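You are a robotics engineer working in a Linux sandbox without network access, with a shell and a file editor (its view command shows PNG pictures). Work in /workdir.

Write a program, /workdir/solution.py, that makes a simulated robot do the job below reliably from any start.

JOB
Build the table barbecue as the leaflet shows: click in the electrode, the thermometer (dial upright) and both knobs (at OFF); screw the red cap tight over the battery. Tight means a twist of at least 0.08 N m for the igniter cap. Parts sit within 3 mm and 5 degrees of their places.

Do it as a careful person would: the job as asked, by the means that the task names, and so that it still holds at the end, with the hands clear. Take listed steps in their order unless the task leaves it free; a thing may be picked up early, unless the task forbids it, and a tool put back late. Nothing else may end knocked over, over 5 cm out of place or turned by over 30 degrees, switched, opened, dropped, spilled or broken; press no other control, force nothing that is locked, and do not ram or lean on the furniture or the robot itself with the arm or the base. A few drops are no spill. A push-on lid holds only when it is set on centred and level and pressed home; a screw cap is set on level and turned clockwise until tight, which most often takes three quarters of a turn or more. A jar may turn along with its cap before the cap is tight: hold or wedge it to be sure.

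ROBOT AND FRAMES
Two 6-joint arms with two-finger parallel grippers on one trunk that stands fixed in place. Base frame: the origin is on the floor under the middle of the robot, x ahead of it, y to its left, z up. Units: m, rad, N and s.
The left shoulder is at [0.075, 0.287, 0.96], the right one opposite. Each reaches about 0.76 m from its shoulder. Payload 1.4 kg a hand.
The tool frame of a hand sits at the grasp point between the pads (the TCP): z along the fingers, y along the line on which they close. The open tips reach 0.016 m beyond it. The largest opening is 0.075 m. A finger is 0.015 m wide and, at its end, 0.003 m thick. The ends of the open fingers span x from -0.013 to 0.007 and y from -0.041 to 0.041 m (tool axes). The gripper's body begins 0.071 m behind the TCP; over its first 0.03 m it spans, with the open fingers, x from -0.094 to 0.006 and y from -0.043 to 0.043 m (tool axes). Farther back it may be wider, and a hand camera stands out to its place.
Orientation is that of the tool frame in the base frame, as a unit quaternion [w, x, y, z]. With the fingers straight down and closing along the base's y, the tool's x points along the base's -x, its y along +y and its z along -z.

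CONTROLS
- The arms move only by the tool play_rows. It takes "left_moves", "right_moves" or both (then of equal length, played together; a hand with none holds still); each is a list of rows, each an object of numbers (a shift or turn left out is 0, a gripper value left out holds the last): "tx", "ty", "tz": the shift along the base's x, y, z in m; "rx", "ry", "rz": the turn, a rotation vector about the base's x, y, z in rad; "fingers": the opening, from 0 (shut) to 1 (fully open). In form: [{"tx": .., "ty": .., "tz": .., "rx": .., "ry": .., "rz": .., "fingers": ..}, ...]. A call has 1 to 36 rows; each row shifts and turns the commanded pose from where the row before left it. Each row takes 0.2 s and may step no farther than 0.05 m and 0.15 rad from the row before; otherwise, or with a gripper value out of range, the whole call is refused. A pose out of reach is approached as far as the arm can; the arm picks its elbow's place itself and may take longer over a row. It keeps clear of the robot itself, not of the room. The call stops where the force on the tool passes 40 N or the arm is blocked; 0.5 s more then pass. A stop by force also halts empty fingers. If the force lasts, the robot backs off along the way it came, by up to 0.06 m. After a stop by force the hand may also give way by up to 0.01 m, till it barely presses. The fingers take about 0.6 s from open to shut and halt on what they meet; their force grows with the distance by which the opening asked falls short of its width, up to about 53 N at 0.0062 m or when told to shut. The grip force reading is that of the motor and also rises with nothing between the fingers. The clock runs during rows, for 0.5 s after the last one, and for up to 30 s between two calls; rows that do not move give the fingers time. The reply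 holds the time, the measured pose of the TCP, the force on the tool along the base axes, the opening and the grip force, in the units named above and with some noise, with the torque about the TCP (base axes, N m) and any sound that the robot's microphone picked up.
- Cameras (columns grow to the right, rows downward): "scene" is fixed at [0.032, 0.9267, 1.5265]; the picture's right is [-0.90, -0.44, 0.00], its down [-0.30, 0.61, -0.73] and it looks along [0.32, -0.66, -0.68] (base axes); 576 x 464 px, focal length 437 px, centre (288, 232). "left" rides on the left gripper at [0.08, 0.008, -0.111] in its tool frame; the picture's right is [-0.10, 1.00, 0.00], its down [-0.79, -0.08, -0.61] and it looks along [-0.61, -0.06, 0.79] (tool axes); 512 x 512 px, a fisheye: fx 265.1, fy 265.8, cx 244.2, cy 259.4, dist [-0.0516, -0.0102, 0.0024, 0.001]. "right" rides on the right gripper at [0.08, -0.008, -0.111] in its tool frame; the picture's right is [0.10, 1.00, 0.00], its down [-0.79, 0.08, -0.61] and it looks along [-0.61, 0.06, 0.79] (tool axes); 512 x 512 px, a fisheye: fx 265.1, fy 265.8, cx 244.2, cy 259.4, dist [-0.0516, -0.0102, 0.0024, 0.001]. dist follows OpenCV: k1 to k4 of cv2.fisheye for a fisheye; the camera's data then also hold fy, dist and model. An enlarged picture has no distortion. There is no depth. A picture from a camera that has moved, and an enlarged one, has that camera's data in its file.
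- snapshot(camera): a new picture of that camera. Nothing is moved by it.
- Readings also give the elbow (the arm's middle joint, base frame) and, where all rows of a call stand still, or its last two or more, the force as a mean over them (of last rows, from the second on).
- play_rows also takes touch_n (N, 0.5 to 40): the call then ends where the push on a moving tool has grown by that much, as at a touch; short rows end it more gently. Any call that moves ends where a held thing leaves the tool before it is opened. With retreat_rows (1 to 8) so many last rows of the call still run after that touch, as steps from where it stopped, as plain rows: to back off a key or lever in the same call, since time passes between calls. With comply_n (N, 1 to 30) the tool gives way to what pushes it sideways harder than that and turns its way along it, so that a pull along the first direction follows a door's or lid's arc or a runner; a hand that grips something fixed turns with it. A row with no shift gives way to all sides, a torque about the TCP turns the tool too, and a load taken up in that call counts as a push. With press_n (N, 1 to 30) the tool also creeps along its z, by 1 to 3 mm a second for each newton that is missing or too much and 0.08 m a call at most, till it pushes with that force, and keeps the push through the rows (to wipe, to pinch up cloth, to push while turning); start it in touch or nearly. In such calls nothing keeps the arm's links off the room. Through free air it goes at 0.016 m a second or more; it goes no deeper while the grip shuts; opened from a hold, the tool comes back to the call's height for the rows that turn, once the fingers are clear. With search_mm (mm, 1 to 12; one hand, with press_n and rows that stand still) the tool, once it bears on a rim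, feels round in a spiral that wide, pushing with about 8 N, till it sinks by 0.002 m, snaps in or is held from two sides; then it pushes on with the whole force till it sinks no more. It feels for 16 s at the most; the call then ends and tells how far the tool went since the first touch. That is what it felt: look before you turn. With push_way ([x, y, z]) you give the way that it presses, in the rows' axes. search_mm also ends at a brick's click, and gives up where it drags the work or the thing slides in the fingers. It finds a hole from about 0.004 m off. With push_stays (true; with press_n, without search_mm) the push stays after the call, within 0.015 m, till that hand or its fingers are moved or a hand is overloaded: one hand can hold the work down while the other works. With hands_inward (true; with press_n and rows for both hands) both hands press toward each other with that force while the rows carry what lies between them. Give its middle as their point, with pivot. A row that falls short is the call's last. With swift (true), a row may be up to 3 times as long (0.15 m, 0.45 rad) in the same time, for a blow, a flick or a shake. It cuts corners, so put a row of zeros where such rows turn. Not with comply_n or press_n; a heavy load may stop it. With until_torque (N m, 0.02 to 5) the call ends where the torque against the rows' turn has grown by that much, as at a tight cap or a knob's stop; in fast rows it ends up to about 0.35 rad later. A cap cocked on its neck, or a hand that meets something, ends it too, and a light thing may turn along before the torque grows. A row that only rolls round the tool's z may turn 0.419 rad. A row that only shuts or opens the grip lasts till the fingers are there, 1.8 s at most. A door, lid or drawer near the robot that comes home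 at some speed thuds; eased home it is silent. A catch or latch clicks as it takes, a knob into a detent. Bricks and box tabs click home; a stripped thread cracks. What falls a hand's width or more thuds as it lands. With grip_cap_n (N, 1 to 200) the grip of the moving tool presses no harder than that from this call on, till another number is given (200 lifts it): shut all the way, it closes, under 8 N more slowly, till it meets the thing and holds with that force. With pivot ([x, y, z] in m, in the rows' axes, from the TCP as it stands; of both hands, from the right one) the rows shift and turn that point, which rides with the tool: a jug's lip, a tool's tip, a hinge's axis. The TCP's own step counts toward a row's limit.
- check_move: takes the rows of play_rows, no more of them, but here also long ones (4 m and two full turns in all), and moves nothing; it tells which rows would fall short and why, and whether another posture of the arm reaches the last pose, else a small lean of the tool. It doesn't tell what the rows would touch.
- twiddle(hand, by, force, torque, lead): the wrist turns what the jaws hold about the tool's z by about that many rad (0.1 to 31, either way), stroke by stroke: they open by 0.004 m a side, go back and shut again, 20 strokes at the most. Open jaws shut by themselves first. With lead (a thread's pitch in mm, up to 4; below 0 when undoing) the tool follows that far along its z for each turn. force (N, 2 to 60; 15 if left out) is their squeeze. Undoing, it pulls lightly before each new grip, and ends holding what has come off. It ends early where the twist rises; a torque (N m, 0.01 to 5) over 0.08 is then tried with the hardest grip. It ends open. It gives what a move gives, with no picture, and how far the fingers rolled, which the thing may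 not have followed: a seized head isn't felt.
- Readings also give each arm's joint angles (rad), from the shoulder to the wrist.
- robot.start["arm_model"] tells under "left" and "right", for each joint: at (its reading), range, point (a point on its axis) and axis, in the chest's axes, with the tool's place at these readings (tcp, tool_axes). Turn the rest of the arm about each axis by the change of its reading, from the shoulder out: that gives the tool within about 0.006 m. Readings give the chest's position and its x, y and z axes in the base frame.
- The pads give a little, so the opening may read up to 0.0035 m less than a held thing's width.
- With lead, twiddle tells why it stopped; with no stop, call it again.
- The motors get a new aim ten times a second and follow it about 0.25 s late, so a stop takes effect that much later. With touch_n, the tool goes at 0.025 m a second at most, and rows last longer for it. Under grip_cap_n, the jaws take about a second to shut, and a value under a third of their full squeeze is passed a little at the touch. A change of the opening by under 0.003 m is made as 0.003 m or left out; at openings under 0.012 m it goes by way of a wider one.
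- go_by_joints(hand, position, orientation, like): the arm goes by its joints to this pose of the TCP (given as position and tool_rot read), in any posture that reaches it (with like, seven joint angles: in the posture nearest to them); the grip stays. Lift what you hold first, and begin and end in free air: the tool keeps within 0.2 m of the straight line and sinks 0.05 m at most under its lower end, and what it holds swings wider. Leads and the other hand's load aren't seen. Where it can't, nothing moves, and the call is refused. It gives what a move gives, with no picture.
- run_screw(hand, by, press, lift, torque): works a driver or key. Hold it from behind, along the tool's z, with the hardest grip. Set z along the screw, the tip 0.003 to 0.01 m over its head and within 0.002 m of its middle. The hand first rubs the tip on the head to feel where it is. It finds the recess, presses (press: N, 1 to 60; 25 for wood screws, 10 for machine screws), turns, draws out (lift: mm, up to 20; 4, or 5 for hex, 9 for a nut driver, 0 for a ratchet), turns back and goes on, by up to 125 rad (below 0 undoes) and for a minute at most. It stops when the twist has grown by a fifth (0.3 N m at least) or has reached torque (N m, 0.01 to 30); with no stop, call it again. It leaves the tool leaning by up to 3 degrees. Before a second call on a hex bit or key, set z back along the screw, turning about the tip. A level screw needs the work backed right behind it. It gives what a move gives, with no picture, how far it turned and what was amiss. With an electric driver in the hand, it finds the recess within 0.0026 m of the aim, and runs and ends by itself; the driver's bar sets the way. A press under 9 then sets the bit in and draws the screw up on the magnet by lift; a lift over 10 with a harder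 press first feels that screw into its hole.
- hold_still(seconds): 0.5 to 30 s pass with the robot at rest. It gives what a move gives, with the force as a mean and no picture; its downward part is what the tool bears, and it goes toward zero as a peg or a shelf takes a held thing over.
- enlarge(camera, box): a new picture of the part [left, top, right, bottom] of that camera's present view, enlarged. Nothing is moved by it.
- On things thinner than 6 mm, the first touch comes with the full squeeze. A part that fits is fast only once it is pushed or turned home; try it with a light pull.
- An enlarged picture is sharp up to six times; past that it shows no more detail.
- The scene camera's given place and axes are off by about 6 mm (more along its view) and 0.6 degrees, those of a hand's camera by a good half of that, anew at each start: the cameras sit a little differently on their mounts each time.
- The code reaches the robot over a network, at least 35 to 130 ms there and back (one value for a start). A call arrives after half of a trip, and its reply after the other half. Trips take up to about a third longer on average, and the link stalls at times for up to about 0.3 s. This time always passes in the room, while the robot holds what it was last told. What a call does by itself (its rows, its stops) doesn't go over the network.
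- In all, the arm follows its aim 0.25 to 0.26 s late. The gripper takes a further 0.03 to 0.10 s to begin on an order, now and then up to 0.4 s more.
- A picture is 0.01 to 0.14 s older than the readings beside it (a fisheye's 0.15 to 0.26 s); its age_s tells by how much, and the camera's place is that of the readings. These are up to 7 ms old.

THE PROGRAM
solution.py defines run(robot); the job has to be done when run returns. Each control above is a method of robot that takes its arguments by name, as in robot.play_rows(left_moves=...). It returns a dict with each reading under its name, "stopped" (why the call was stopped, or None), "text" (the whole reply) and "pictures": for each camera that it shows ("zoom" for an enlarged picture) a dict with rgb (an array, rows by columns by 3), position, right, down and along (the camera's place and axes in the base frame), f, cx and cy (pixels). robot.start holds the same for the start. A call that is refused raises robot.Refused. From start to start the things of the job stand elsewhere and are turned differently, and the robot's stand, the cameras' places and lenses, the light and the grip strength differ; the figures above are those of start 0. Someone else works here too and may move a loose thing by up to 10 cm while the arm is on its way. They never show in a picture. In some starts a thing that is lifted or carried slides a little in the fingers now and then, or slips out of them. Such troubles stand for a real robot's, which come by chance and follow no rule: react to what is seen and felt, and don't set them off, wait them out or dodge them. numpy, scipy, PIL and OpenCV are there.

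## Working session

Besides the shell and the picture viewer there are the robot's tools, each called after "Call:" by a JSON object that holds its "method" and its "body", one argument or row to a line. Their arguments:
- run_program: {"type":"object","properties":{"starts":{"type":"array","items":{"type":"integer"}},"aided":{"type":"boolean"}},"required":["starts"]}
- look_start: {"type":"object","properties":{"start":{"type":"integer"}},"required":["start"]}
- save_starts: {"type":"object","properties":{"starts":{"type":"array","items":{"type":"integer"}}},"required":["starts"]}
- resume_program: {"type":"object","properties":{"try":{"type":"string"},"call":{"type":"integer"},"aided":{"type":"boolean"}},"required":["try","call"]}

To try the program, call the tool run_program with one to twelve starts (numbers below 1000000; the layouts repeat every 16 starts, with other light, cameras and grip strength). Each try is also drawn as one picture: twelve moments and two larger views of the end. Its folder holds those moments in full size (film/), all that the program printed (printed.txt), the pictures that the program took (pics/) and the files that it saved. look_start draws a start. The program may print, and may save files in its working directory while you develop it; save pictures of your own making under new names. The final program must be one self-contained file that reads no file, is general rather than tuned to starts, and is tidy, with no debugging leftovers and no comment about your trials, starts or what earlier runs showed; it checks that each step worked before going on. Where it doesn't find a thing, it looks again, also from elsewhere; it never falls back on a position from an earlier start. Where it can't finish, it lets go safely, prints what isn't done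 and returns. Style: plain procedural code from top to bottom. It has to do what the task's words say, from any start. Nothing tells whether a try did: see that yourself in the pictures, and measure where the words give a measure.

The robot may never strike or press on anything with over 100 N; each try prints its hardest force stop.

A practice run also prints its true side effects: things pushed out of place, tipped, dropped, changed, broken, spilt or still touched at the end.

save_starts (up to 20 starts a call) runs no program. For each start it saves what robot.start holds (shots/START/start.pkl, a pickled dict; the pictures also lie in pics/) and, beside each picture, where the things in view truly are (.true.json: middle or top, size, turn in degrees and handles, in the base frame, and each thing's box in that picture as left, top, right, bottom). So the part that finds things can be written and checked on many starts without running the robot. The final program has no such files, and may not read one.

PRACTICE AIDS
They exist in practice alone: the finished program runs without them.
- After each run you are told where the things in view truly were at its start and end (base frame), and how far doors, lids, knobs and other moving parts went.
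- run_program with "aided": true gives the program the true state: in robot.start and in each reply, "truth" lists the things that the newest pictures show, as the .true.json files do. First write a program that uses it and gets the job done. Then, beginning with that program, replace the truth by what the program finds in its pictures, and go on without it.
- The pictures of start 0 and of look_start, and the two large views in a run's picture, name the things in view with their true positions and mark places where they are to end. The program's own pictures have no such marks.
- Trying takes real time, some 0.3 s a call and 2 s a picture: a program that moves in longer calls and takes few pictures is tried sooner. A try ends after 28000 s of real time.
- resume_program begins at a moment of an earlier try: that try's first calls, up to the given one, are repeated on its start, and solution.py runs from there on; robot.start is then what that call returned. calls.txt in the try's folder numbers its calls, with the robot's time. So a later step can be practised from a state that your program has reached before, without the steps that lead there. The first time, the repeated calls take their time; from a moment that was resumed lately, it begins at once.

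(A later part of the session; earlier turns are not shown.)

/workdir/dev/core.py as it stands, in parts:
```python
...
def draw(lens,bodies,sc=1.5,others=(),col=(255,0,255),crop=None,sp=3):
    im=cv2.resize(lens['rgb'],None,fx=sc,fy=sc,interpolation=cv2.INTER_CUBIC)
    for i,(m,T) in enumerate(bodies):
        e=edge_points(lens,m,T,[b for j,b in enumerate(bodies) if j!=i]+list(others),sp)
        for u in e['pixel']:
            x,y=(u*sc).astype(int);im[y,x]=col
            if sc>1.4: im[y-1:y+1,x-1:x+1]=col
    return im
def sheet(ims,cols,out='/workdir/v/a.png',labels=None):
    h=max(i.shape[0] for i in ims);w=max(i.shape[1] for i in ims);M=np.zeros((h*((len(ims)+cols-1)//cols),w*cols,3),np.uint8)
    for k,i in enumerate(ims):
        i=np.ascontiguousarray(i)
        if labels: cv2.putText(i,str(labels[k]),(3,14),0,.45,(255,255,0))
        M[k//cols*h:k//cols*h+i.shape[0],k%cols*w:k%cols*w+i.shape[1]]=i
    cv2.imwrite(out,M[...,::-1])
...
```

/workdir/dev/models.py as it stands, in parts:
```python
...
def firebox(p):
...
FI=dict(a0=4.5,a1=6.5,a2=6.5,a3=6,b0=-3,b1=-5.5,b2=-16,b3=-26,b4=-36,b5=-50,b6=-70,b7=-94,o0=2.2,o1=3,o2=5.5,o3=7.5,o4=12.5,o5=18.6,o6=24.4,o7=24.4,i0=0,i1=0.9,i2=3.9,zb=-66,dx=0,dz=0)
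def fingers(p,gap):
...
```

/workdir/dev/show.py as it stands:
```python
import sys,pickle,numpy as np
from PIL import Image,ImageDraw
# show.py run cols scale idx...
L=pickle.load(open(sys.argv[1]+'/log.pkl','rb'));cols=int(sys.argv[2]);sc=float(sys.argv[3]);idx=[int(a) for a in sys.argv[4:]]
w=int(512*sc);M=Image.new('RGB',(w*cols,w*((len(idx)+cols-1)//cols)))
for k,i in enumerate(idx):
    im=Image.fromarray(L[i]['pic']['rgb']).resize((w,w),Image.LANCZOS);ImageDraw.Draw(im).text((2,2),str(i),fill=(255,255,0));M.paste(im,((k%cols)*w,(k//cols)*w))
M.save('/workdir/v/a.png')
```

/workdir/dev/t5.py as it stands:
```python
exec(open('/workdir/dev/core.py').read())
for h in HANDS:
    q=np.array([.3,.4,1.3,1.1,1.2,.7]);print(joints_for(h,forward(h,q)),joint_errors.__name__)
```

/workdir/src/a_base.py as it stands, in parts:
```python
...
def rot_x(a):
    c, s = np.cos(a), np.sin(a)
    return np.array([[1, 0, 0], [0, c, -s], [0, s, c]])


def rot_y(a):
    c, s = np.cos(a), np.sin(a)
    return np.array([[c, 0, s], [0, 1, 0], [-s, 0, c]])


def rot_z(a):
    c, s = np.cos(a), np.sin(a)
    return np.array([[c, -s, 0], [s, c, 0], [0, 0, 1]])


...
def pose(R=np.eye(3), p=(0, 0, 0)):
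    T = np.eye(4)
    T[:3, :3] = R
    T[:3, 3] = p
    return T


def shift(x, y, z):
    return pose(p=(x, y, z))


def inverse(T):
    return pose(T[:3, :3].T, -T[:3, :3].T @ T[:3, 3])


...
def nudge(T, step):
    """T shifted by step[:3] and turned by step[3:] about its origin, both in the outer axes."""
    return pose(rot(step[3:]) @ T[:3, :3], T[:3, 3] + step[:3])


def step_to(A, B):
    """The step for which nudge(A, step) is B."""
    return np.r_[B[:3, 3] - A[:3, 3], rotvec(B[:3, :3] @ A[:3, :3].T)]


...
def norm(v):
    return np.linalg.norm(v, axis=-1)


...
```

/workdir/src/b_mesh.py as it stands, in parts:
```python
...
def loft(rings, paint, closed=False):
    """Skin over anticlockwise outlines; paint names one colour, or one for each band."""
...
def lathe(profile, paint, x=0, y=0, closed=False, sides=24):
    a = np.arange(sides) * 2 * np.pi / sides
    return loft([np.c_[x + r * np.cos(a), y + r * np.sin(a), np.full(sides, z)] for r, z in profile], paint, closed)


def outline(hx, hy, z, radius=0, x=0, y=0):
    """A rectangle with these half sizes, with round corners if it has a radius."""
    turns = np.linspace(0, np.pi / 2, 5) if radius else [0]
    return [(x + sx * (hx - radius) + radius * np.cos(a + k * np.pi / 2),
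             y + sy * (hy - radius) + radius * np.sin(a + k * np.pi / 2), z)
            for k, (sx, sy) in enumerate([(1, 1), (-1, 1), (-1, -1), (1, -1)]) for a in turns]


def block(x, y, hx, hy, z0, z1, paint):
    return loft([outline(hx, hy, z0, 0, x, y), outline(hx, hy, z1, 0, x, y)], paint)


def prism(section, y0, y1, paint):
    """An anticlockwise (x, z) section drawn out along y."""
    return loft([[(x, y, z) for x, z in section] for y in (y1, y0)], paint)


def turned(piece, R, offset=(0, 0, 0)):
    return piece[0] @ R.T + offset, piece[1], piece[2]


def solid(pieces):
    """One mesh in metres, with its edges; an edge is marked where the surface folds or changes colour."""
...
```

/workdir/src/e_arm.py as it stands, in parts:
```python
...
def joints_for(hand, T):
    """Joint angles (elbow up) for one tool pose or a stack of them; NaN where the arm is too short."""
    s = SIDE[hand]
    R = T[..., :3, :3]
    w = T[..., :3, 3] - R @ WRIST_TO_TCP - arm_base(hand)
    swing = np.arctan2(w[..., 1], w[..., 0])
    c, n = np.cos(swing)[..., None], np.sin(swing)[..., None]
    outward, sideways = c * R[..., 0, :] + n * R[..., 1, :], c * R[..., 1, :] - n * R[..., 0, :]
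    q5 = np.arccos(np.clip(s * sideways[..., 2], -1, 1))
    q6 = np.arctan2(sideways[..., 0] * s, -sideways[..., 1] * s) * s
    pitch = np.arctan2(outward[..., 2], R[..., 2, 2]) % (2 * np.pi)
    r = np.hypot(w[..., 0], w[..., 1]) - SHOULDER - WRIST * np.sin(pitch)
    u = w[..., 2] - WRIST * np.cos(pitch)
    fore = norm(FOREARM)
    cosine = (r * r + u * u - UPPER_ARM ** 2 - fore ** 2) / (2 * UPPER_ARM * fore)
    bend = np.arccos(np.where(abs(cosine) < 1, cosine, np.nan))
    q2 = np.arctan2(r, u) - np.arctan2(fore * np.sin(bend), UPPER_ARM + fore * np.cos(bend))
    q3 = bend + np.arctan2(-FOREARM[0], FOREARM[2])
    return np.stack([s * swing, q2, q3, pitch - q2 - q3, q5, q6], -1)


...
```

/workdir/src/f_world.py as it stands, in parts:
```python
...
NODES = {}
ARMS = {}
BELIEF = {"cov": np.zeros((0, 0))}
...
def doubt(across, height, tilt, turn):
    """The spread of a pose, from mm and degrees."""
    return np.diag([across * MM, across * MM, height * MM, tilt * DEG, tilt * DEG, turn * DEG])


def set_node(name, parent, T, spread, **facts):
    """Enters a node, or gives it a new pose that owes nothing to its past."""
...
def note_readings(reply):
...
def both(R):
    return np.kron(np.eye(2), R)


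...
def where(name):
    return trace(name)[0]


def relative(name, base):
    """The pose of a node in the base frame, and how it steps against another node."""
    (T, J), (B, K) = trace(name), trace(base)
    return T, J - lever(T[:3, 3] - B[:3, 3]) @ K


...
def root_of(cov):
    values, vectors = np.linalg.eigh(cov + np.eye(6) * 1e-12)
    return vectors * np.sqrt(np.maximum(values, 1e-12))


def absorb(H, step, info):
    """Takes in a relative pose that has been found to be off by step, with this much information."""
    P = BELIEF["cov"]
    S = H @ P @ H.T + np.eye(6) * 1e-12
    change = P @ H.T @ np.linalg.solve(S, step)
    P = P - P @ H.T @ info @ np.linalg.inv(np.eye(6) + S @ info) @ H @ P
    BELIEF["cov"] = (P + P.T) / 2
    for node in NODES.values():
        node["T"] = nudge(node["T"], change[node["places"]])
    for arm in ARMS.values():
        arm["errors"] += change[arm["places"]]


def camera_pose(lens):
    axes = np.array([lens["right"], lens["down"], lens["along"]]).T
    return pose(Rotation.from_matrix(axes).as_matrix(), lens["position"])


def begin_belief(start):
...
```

View /workdir/start0/pics/000_scene.png

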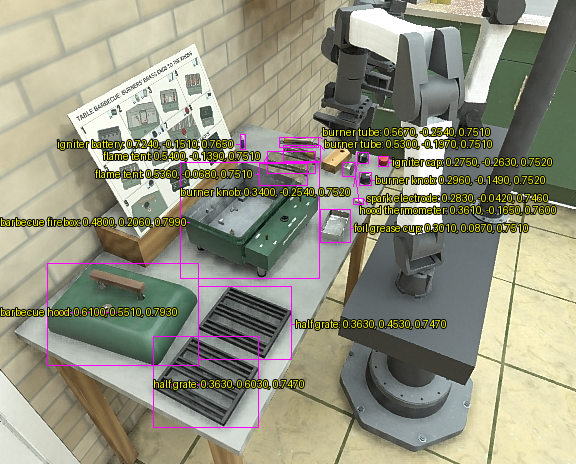

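```bash
cd /workdir && sed -i 's/q6 = np.arctan2(sideways\[..., 0\] \* s, -sideways\[..., 1\] \* s) \* s/q6 = np.arctan2(s * sideways[..., 0], sideways[..., 1])/' src/e_arm.py && python dev/t5.py && python dev/show.py runs/007_start7 4 0.8 1 3 5 7 9 11 13 15 17 19 21 63 && python - <<'E'
import pickle
L=pickle.load(open('/workdir/runs/007_start7/log.pkl','rb'))
print(len(L));print([ (i,l['h'][0]) for i,l in enumerate(L) if i%2==0])
print(L[0]['truth'])
E
```

```text
[0.3 0.4 1.3 1.1 1.2 0.7] joint_errors
[0.3 0.4 1.3 1.1 1.2 0.7] joint_errors
76
[(0, 'r'), (2, 'r'), (4, 'r'), (6, 'r'), (8, 'r'), (10, 'r'), (12, 'r'), (14, 'r'), (16, 'r'), (18, 'r'), (20, 'r'), (22, 'r'), (24, 'r'), (26, 'r'), (28, 'r'), (30, 'r'), (32, 'r'), (34, 'r'), (36, 'r'), (38, 'r'), (40, 'r'), (42, 'r'), (44, 'r'), (46, 'r'), (48, 'r'), (50, 'r'), (52, 'r'), (54, 'r'), (56, 'r'), (58, 'r'), (60, 'r'), (62, 'l'), (64, 'l'), (66, 'l'), (68, 'l'), (70, 'l'), (72, 'l'), (74, 'l')]
[{'name': 'barbecue firebox', 'centre': [0.445, 0.206, 0.799], 'size': [0.272, 0.243, 0.118], 'yaw': -89.0, 'tilt': 0, 'foot_top_z': [0.74, 0.858]}, {'name': 'foil grease cup', 'centre': [0.317, -0.004, 0.751], 'size': [0.056, 0.099, 0.022], 'yaw': -88.0, 'tilt': 0, 'foot_top_z': [0.74, 0.762]}, {'name': 'burner tube', 'centre': [0.392, -0.276, 0.751], 'size': [0.02, 0.132, 0.023], 'yaw': -84.0, 'tilt': 0, 'foot_top_z': [0.74, 0.763]}, {'name': 'burner tube', 'centre': [0.583, -0.235, 0.751], 'size': [0.02, 0.132, 0.023], 'yaw': 96.0, 'tilt': 0, 'foot_top_z': [0.74, 0.763]}, {'name': 'flame tent', 'centre': [0.514, 0.015, 0.751], 'size': [0.05, 0.148, 0.022], 'yaw': -95.0, 'tilt': 0, 'foot_top_z': [0.74, 0.762]}, {'name': 'flame tent', 'centre': [0.585, -0.057, 0.751], 'size': [0.05, 0.148, 0.022], 'yaw': -90.0, 'tilt': 0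, 'foot_top_z': [0.74, 0.762]}, {'name': 'flame tent', 'centre': [0.592, -0.162, 0.751], 'size': [0.05, 0.148, 0.022], 'yaw': -95.0, 'tilt': 0, 'foot_top_z': [0.74, 0.762]}, {'name': 'half grate', 'centre': [0.353, 0.588, 0.747], 'size': [0.124, 0.159, 0.013], 'yaw': -90.0, 'tilt': 0, 'foot_top_z': [0.74, 0.753], 'handles': [[0.353, 0.588, 0.748]]}, {'name': 'half grate', 'centre': [0.353, 0.433, 0.747], 'size': [0.124, 0.159, 0.013], 'yaw': -90.0, 'tilt': 0, 'foot_top_z': [0.74, 0.753], 'handles': [[0.353, 0.433, 0.748]]}, {'name': 'igniter battery', 'centre': [0.472, -0.165, 0.765], 'size': [0.014, 0.014, 0.05], 'yaw': 23.0, 'tilt': 0, 'foot_top_z': [0.74, 0.79]}, {'name': 'barbecue hood', 'centre': [0.541, 0.505, 0.793], 'size': [0.269, 0.179, 0.106], 'yaw': -90.0, 'tilt': 0, 'foot_top_z': [0.74, 0.846], 'handles': [[0.553, 0.505, 0.837]]}, {'name': 'spark electrode', 'centre': [0.385, -0.082, 0.746], 'size': [0.012, 0.012, 0.029], 'yaw': -178.0, 'tilt': 90, 'foot_top_z': [0.74, 0.752]}, {'name': 'burner knob', 'centre': [0.303, -0.074, 0.752], 'size': [0.036, 0.034, 0.024], 'yaw': -49.0, 'tilt': 0, 'foot_top_z': [0.74, 0.764]}, {'name': 'burner knob', 'centre': [0.272, -0.136, 0.752], 'size': [0.036, 0.034, 0.024], 'yaw': -1.0, 'tilt': 0, 'foot_top_z': [0.74, 0.764]}, {'name': 'igniter cap', 'centre': [0.465, -0.211, 0.752], 'size': [0.03, 0.03, 0.024], 'yaw': -9.0, 'tilt': 0, 'foot_top_z': [0.74, 0.764]}, {'name': 'hood thermometer', 'centre': [0.324, -0.199, 0.758], 'size': [0.04, 0.04, 0.036], 'yaw': 179.0, 'tilt': 0, 'foot_top_z': [0.74, 0.776]}]
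```

View /workdir/v/a.png

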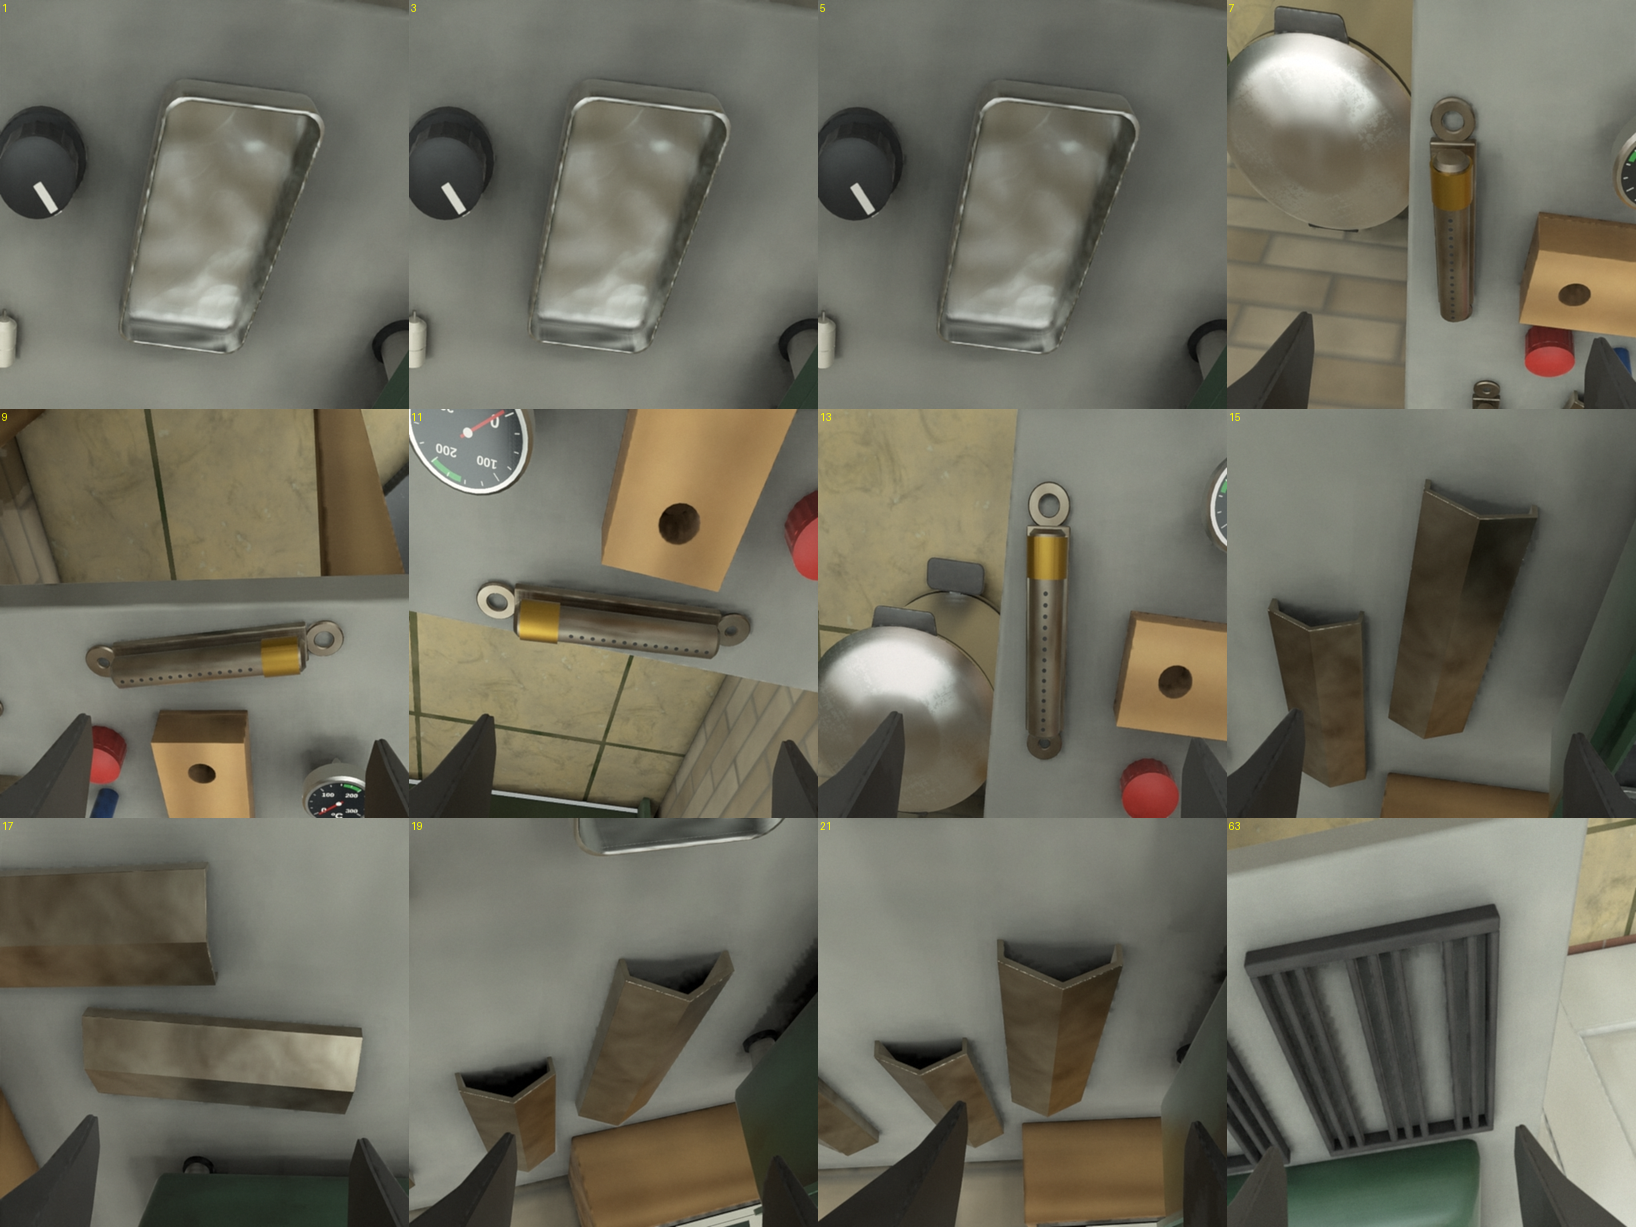

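```bash
cd /workdir && python dev/show.py runs/007_start7 5 0.7 23 25 31 33 35 39 41 43 47 49 55 57 59 61 65 67 69 71 73 75
```

```text
(no output)
```

View /workdir/v/a.png

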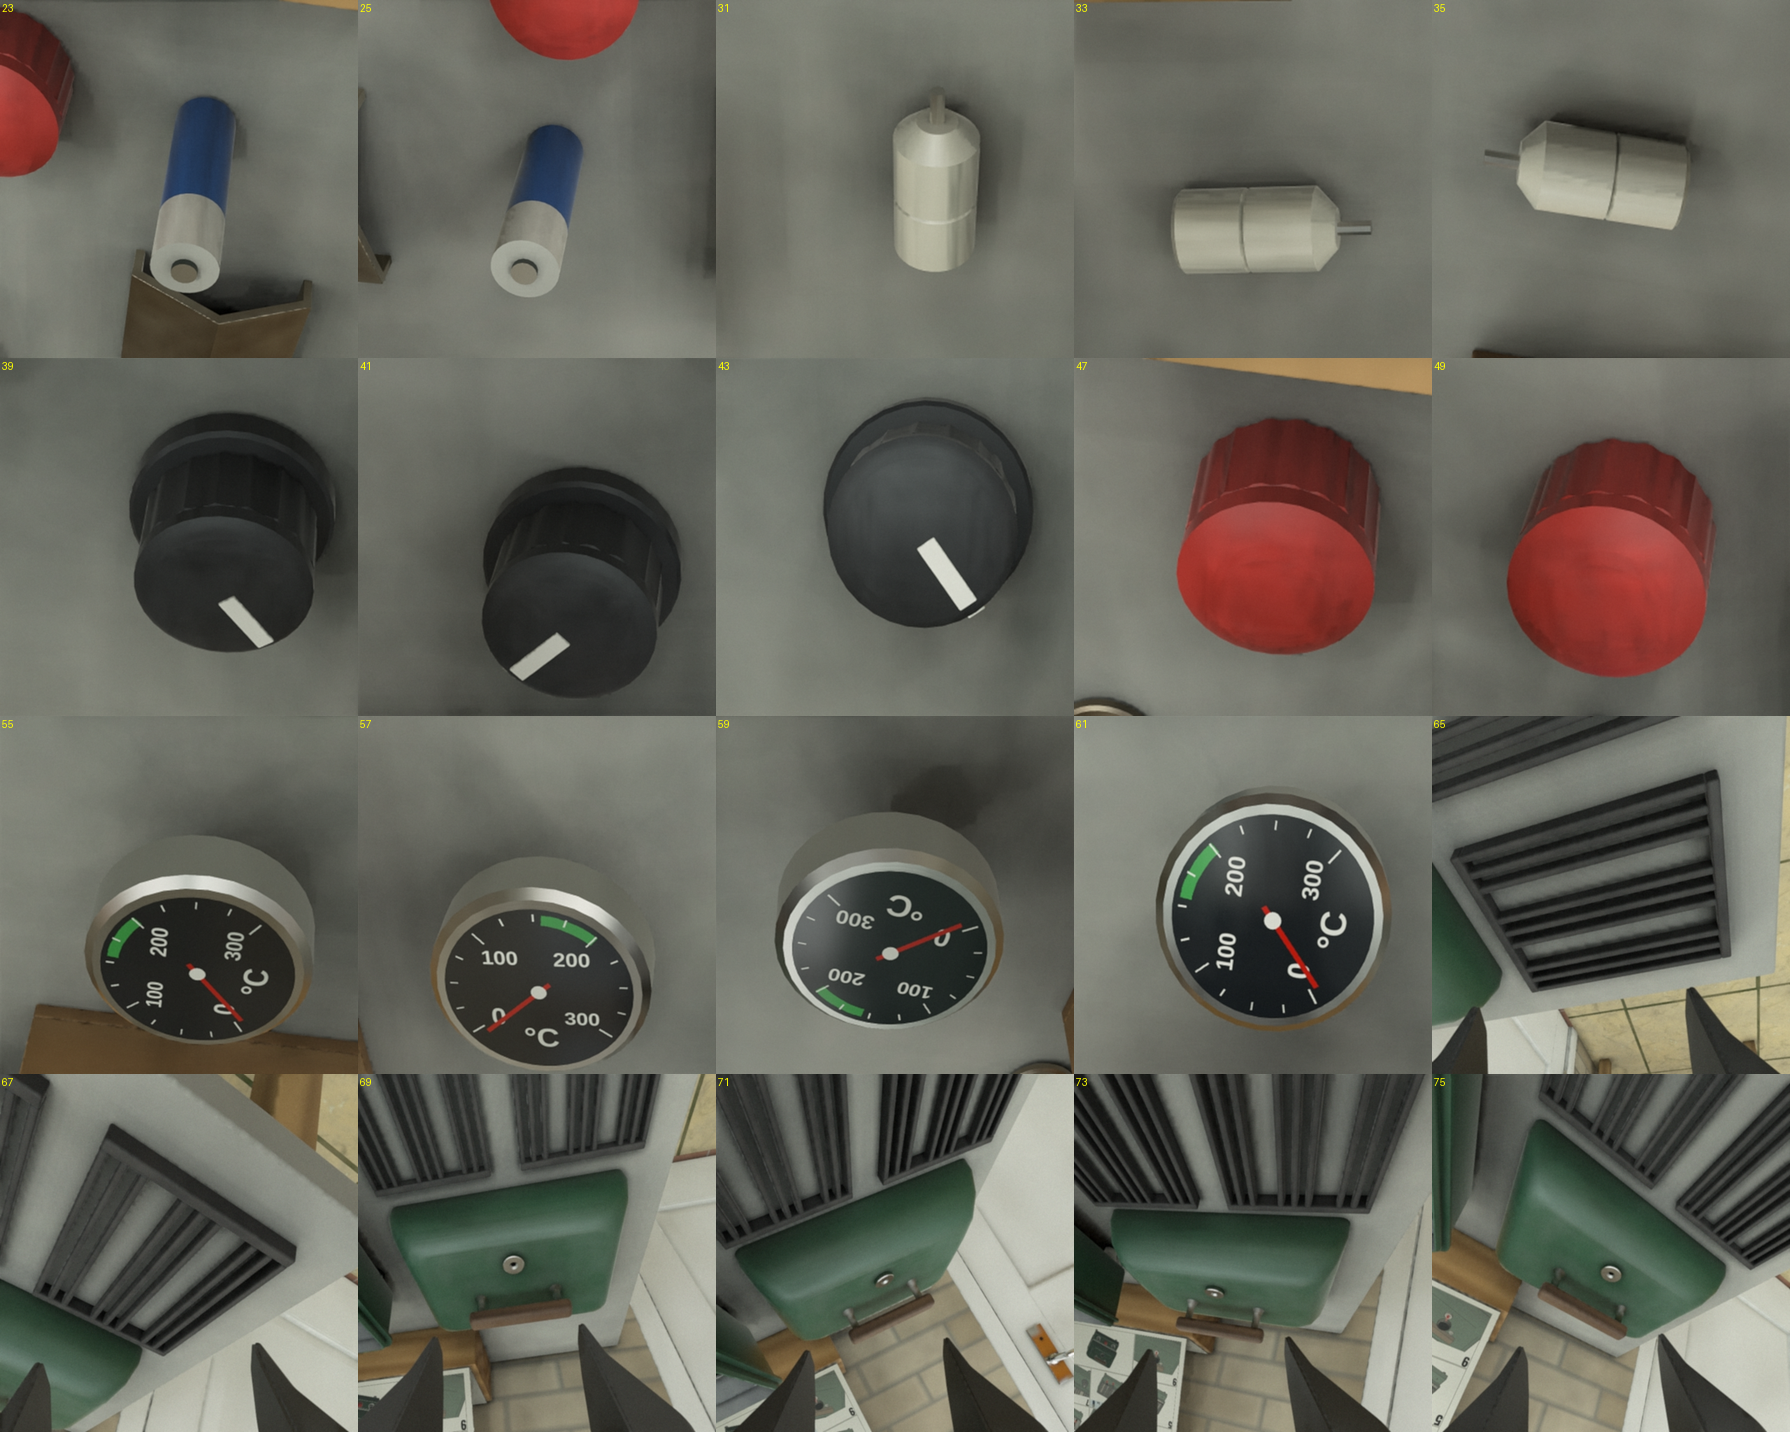

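```bash
cd /workdir && python - <<'E'
s=open('src/f_world.py').read()
a=s.index('def absorb(');b=s.index('def camera_pose(')
s=s[:a]+'''def apply_change(change):
    for node in NODES.values():
        node["T"] = nudge(node["T"], change[node["places"]])
    for arm in ARMS.values():
        arm["errors"] += change[arm["places"]]


def absorb(name, base, found, info, pull=np.zeros(6)):
    """Takes in that a node stands at the pose found, if base stands where it is believed to, with this information."""
    P, before = BELIEF["cov"], where(base)
    total = np.zeros(len(P))
    for _ in range(3):
        T, H = relative(name, base)
        moved = where(base) @ inverse(before)
        turn = both(moved[:3, :3])
        now = turn @ info @ turn.T
        gain = P @ H.T @ np.linalg.inv(np.eye(6) + now @ H @ P @ H.T)
        change = gain @ (turn @ pull + now @ (step_to(T, moved @ found) + H @ total)) - total
        apply_change(change)
        total += change
    P = P - gain @ now @ H @ P
    BELIEF["cov"] = (P + P.T) / 2


def spread_against(name, base):
    H = relative(name, base)[1]
    return root_of(H @ BELIEF["cov"] @ H.T)


def take_fit(name, base, result, floor=doubt(0.2, 0.2, 0.15, 0.15)):
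    """Absorbs a fit, but trusts it no further than the mesh is true."""
    damp = np.linalg.inv(np.eye(6) + result["info"] @ floor @ floor.T)
    absorb(name, base, result["T"], damp @ result["info"], damp @ result["pull"])


'''+s[b:]
open('src/f_world.py','w').write(s)
E
cat >> dev/models.py <<'E'

def ytube(r,y0,y1,z,paint,ch=0):
    pr=[(r-ch,y0),(r,y0+ch),(r,y1-ch),(r-ch,y1)] if ch else [(r,y0),(r,y1)]
    return turned(lathe(pr,paint,sides=16),rot_x(-np.pi/2),(0,0,z))
O=lambda p:type('o',(),p)
CU=dict(hx=28,hy=49.5,h=22,bx=27,by=48.5,r=6,t=1.2,fl=1.5)
def cup(p):
    g=O(p);return solid([loft([outline(g.bx,g.by,0,g.r),outline(g.hx,g.hy,g.h,g.r),outline(g.hx-g.t,g.hy-g.t,g.h,g.r-g.t),outline(g.bx-g.t,g.by-g.t,g.fl,g.r-g.t)],'steel')])
BU=dict(fy=-57,ry=57,fo=9.8,fi=4.5,ro=8.5,ri=3.4,rt=3,px=10,py0=-47,py1=48,pt=4,tr=8.3,tz=14.6,ty0=-44,ty1=46,by0=-42,by1=-25,br=8.6,wx=3)
def burner(p):
    g=O(p)
    return solid([lathe([(g.fo,0),(g.fo,g.rt),(g.fi,g.rt),(g.fi,0)],'steel',0,g.fy,True,16),lathe([(g.ro,0),(g.ro,g.rt),(g.ri,g.rt),(g.ri,0)],'steel',0,g.ry,True,16),
      block(0,(g.py0+g.py1)/2,g.px,(g.py1-g.py0)/2,0,g.pt,'steel'),
      turned(lathe([(g.tr-2,g.ty0),(g.tr,g.by0-0.01),(g.br,g.by0),(g.br,g.by1),(g.tr,g.by1+0.01),(g.tr,g.ty1-2),(g.tr-2,g.ty1)],['brown','brass','brass','brass','brown','brown'],sides=16),rot_x(-np.pi/2),(0,0,g.tz))])
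TE=dict(hx=25,hy=74,h=22,s=8,t=2,u=2)
def tent(p):
    g=O(p);a=[(0,g.h),(0,g.h-g.u),(g.hx-g.t,g.s-g.u+g.t*.55),(g.hx-g.t,0),(g.hx,0),(g.hx,g.s)]
    sec=[(0,g.h),(-g.hx,g.s),(-g.hx,0),(g.t-g.hx,0),(g.t-g.hx,g.s-g.u+g.t*.55),(0,g.h-g.u),(g.hx-g.t,g.s-g.u+g.t*.55),(g.hx-g.t,0),(g.hx,0),(g.hx,g.s)]
    v,f,c=prism(sec,-g.hy,g.hy,'brown');k=10
    caps=[(0,1,4,5),(1,2,3,4),(5,6,9,0),(6,7,8,9)]
    f=np.vstack([f[:k],[q[::-1] for q in caps],np.array(caps)+k]);return solid([(v,f,c[:1]*len(f))])
GR=dict(hx=62,hy=79.5,h=13,e=7,w=2.6,x1=11,x2=38,x3=48.5,x4=59,b0=3,b1=13)
def grate(p):
    g=O(p);P=[block(0,s*(g.hy-g.e/2),g.hx,g.e/2,0,g.h,'iron') for s in (-1,1)]
    for x in (0,g.x1,g.x2,g.x3,g.x4,-g.x1,-g.x2,-g.x3,-g.x4): P.append(block(x,0,g.w,g.hy-g.e,g.b0,g.b1,'iron'))
    return solid(P)
BA=dict(r=7,z=35,h=48.8,n=2.7,t=50)
def battery(p):
    g=O(p);return solid([lathe([(g.r,0),(g.r,g.z),(g.r,g.h)],['blue','white'],sides=20),lathe([(g.n,g.h),(g.n,g.t)],'steel',sides=12)])
EL=dict(r=6,z=10,c=20,cr=3,ct=24,w=.8,t=29)
def electrode(p):
    g=O(p);return solid([lathe([(g.r-.5,0),(g.r,.6),(g.r,g.c),(g.cr,g.ct)],'white',sides=20),lathe([(g.w,g.ct),(g.w,g.t)],'grey',sides=6)])
KN=dict(sr=17,sz=4,r=14.3,cz=21.5,tr=13,h=23.5,m0=2,m1=12.3,mw=1.3)
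def knob(p):
    g=O(p);return solid([lathe([(g.sr,0),(g.sr,g.sz),(g.r,g.sz),(g.r,g.cz),(g.tr,g.h)],'black'),block((g.m0+g.m1)/2,0,(g.m1-g.m0)/2,g.mw,g.h,g.h+.2,'white')])
CA=dict(r=15,cz=21.5,tr=13.8,h=24)
def cap(p):
    g=O(p);return solid([lathe([(g.r,0),(g.r,g.cz),(g.tr,g.h)],'red')])
TH=dict(r=20,b=22,cz=34,tr=18.5,h=36,fr=17,sr=3,n0=-3,n1=14,nw=.5,na=-2.4,g0=13.6,g1=15.6,ga0=.8,ga1=1.55,hub=1.5)
def thermometer(p):
    g=O(p);a=np.linspace(g.ga0,g.ga1,4)
    arc=[(g.g1*np.cos(t),g.g1*np.sin(t)) for t in a]+[(g.g0*np.cos(t),g.g0*np.sin(t)) for t in a[::-1]]
    return solid([lathe([(g.sr,0),(g.sr,g.b)],'steel',sides=10),lathe([(g.r,g.b),(g.r,g.cz),(g.tr,g.h),(g.fr,g.h),(g.fr-.01,g.h)],['steel','steel','white','black']),
      turned(block((g.n1+g.hub)/2,0,(g.n1-g.hub)/2,g.nw,g.h,g.h+.1,'red'),rot_z(g.na)),lathe([(g.hub,g.h),(g.hub,g.h+.2)],'white',sides=8),
      loft([[(x,y,z) for x,y in arc] for z in (g.h,g.h+.1)],'lime')])
HO=dict(hx=134.5,hy=89.5,r=14,z1=30,x2=129,y2=84,z2=55,x3=121,y3=76,z3=67,x4=108,y4=63,z4=72,gy=-36,gr=10,gz=76,gi=3,ay=12,ax=55,aw=7,a0=88,a1=106,px=40,pr=4)
def hood(p):
    g=O(p);P=[loft([outline(g.hx,g.hy,0,g.r),outline(g.hx,g.hy,g.z1,g.r),outline(g.x2,g.y2,g.z2,g.r),outline(g.x3,g.y3,g.z3,g.r),outline((g.x3+g.x4)/2,(g.y3+g.y4)/2,g.z4-1.2,g.r),outline(g.x4,g.y4,g.z4,g.r)],'green')]
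    P.append(lathe([(g.gr,g.z4),(g.gr,g.gz),(g.gi,g.gz),(g.gi,g.z4)],['steel','steel','black'],0,g.gy,sides=16))
    P.append(block(0,g.ay,g.ax,g.aw,g.a0,g.a1,'wood'))
    P+=[lathe([(g.pr,g.z4),(g.pr,g.a0)],'steel',s*g.px,g.ay,sides=10) for s in (-1,1)]
    return solid(P)
E
cat > dev/t6.py <<'E'
exec(open('/workdir/dev/core.py').read());exec(open('/workdir/dev/models.py').read())
L=pickle.load(open('runs/007_start7/log.pkl','rb'));st=pickle.load(open('shots/7/start.pkl','rb'))
fbp=pickle.load(open('dev/fb.pkl','rb'))[0];print(fbp)
begin_belief(st)
tr=L[0]['truth']
FI.update(dict(b1=-4,b2=-17.4,b3=-28.1,b4=-39.1,b5=-54.2,b6=-81.2,b7=-89.3,o2=5.25,o3=7.3,o4=12.5,o5=18.9,o6=24.9,o7=23.4,i1=.83,i2=4.4,zb=-65))
body=solid([block(-44,0,50,45,-140,-66,'hand')]);fin=fingers(FI,75)
M=dict(firebox=firebox(fbp),cup=cup(CU),tube=burner(BU),tent=tent(TE),grate=grate(GR),battery=battery(BA),electrode=electrode(EL),knob=knob(KN),cap=cap(CA),thermometer=thermometer(TH),hood=hood(HO))
for i,t in enumerate(tr):
    k=t['name'].split()[-1];T=pose(rot_z(t['yaw']*DEG),[*t['centre'][:2],0])
    if k=='firebox': T=T@shift(0,.0305,0)
    if k=='electrode': T=pose(rot_z(t['yaw']*DEG)@rot_y(np.pi/2),[*t['centre'][:2],0.006])@shift(0,0,-.0145)
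    set_node(k+str(i),'table',T,doubt(.4,.1,.05,.4) if k not in('electrode','knob','thermometer') else doubt(1,.2,.3,3),mesh=M[k])
for h in HANDS:
    set_node(h+' fingers',h,np.eye(4),doubt(0,0,0,0),mesh=fin)
def observe(n,h,lens,thr=.45):
    c=h+' camera';oth=[(NODES[m]['mesh'],where(m)) for m in NODES if m!=n and 'mesh' in NODES[m]]+[(body,where(h))]
    r=fit([(lens,where(c))],NODES[n]['mesh'],where(n),spread_against(n,c),oth,rounds=4)
    if r['score']>thr and r['count']>60: take_fit(n,c,r)
    return r
for h in HANDS: print(observe(h+' fingers',h,st['pictures'][h])['score'])
if __name__=='__main__':
  for rep in range(2):
    for i in range(0,76,2):
        l=L[i];note_readings(l['r']);r=observe('firebox0',l['h'],l['pic'],.5)
        print(i,round(r['score'],2),r['count'],round(norm(r['z']),1),end=' | ')
    print()
    for h in HANDS: print(ARMS[h]['errors']/DEG)
  ims=[];CP={}
  for i in range(76):
    l=L[i];note_readings(l['r']);C=CP[i]=where(l['h']+' camera')
    if i in (1,13,17,63,25,33,43,47,61,69,73,9): ims.append(draw(l['pic'],[(NODES[m]['mesh'],inverse(C)@where(m)) for m in NODES if 'mesh' in NODES[m]],.85))
  pickle.dump((CP,{m:where(m) for m in NODES}),open('dev/cp7.pkl','wb'))
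  sheet(ims,4)
E
python dev/t6.py
```

```text
{'fl': 29.43, 'lx': 120.02, 'ly': 75.01, 'lz': 97.47, 'ux': 126.09, 'uy': 81.16, 'tx': 125.9, 'ty': 81.17, 'tz': 118, 'ox': 130.0, 'oy': 85.14, 'cz': 114.89, 'gz': 108.02, 'gx': 136, 'gy': 91.21, 'gb': 104.04, 'bx': 130.52, 'by': 86.17, 'b0': 27.05, 'bx0': 125.51, 'by0': 81.38, 'rr': 10.36, 'px': 124.88, 'py0': -151.97, 'py1': -91.56, 'pz': 94.86, 'pb': 45.84, 'kx': 80.05, 'ky': -122.05, 'kz': 109.17, 'kr': 2.57, 'hr': 10.67, 'hi': 7.31, 'hz': 99.83, 'sx': 80.06, 'sy0': -57.14, 'sy1': 57.13, 'sz': 41.01, 'shx': 10.83, 'shy': 8.93, 'fr': 3.29, 'fz': 51.59, 'qr': 2.25, 'qz': 51.76, 'ex': -52.05, 'ey': -0.02, 'ez': 39.33, 'er': 5.87, 'ep': 48.31, 'ry': 72.39, 'rh': 3.34, 'rz': 68.73, 'rx': 120.8, 'rt': 0.0, 't0': 29.15, 't1': 50.88, 't2': 109.24, 'th': 3.06, 'tt': 81.38, 'cx': 32.33, 'cy0': -53.92, 'cy1': 56.26, 'cl': 12.88, 'ct': 2.5, 'cz2': 37.6}
0.6343636168528395
0.6884678306057447
0 0.65 582 2.3 | 2 0.63 583 0.5 | 4 0.64 578 0.7 | 6 0.62 307 2.6 | 8 0.0 0 0.0 | 10 0.0 0 0.0 | 12 0.62 231 3.9 | 14 0.65 596 2.7 | 16 0.56 355 2.2 | 18 0.38 392 1.9 | 20 0.67 295 4.4 | 22 0.59 163 1.4 | 24 0.43 35 4.0 | 26 0.0 0 0.0 | 28 0.66 227 1.9 | 30 0.74 301 2.2 | 32 0.31 38 0.9 | 34 0.0 0 0.0 | 36 0.74 333 3.5 | 38 0.36 366 2.5 | 40 0.55 112 2.5 | 42 0.71 312 2.2 | 44 0.51 326 2.8 | 46 0.61 98 1.8 | 48 0.0 0 0.0 | 50 0.0 0 0.0 | 52 0.63 190 1.5 | 54 0.67 309 2.7 | 56 0.0 0 0.0 | 58 0.0 0 0.0 | 60 0.63 175 2.8 | 62 0.61 416 2.6 | 64 0.0 0 0.0 | 66 0.6 191 3.6 | 68 0.51 682 5.0 | 70 0.52 426 3.8 | 72 0.59 491 4.7 | 74 0.59 416 3.3 | 
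[-1.1375 -2.4403  2.4419 -3.4252 -0.2236 -3.1845  0.1158  0.0486  0.0592  0.0737 -0.0032  0.082   0.1417 -0.1318 -0.0289]
[ 0.852   0.657   0.0446 -0.254   3.3889  0.4188 -0.0152  0.0181  0.1148 -0.0002 -0.     -0.0082 -0.0003  0.0012  0.0008]
0 0.63 575 1.4 | 2 0.62 581 0.6 | 4 0.63 583 0.9 | 6 0.6 306 2.4 | 8 0.0 0 0.0 | 10 0.0 0 0.0 | 12 0.62 228 2.3 | 14 0.65 591 2.0 | 16 0.55 356 2.4 | 18 0.58 387 3.2 | 20 0.69 291 3.7 | 22 0.59 166 1.5 | 24 0.43 34 3.5 | 26 0.0 0 0.0 | 28 0.66 229 0.6 | 30 0.75 291 1.8 | 32 0.29 38 1.0 | 34 0.0 0 0.0 | 36 0.74 333 2.8 | 38 0.34 372 2.1 | 40 0.53 114 2.3 | 42 0.72 313 2.2 | 44 0.52 326 2.3 | 46 0.63 98 1.7 | 48 0.0 0 0.0 | 50 0.0 0 0.0 | 52 0.63 190 1.1 | 54 0.67 306 2.7 | 56 0.0 0 0.0 | 58 0.0 0 0.0 | 60 0.62 173 2.4 | 62 0.61 416 0.7 | 64 0.0 0 0.0 | 66 0.57 188 3.5 | 68 0.54 682 4.8 | 70 0.53 431 2.3 | 72 0.58 489 4.3 | 74 0.6 412 2.4 | 
[-0.9337 -2.3792  2.2747 -3.4303 -0.1372 -3.1243  0.1117  0.0909  0.1174  0.0606 -0.0026  0.0663  0.1087 -0.0947 -0.0548]
[ 0.7746  0.7102  0.0779 -0.2982  3.25    0.4024 -0.0199  0.0228  0.226  -0.0002 -0.     -0.0066 -0.0002  0.0013  0.0008]
```

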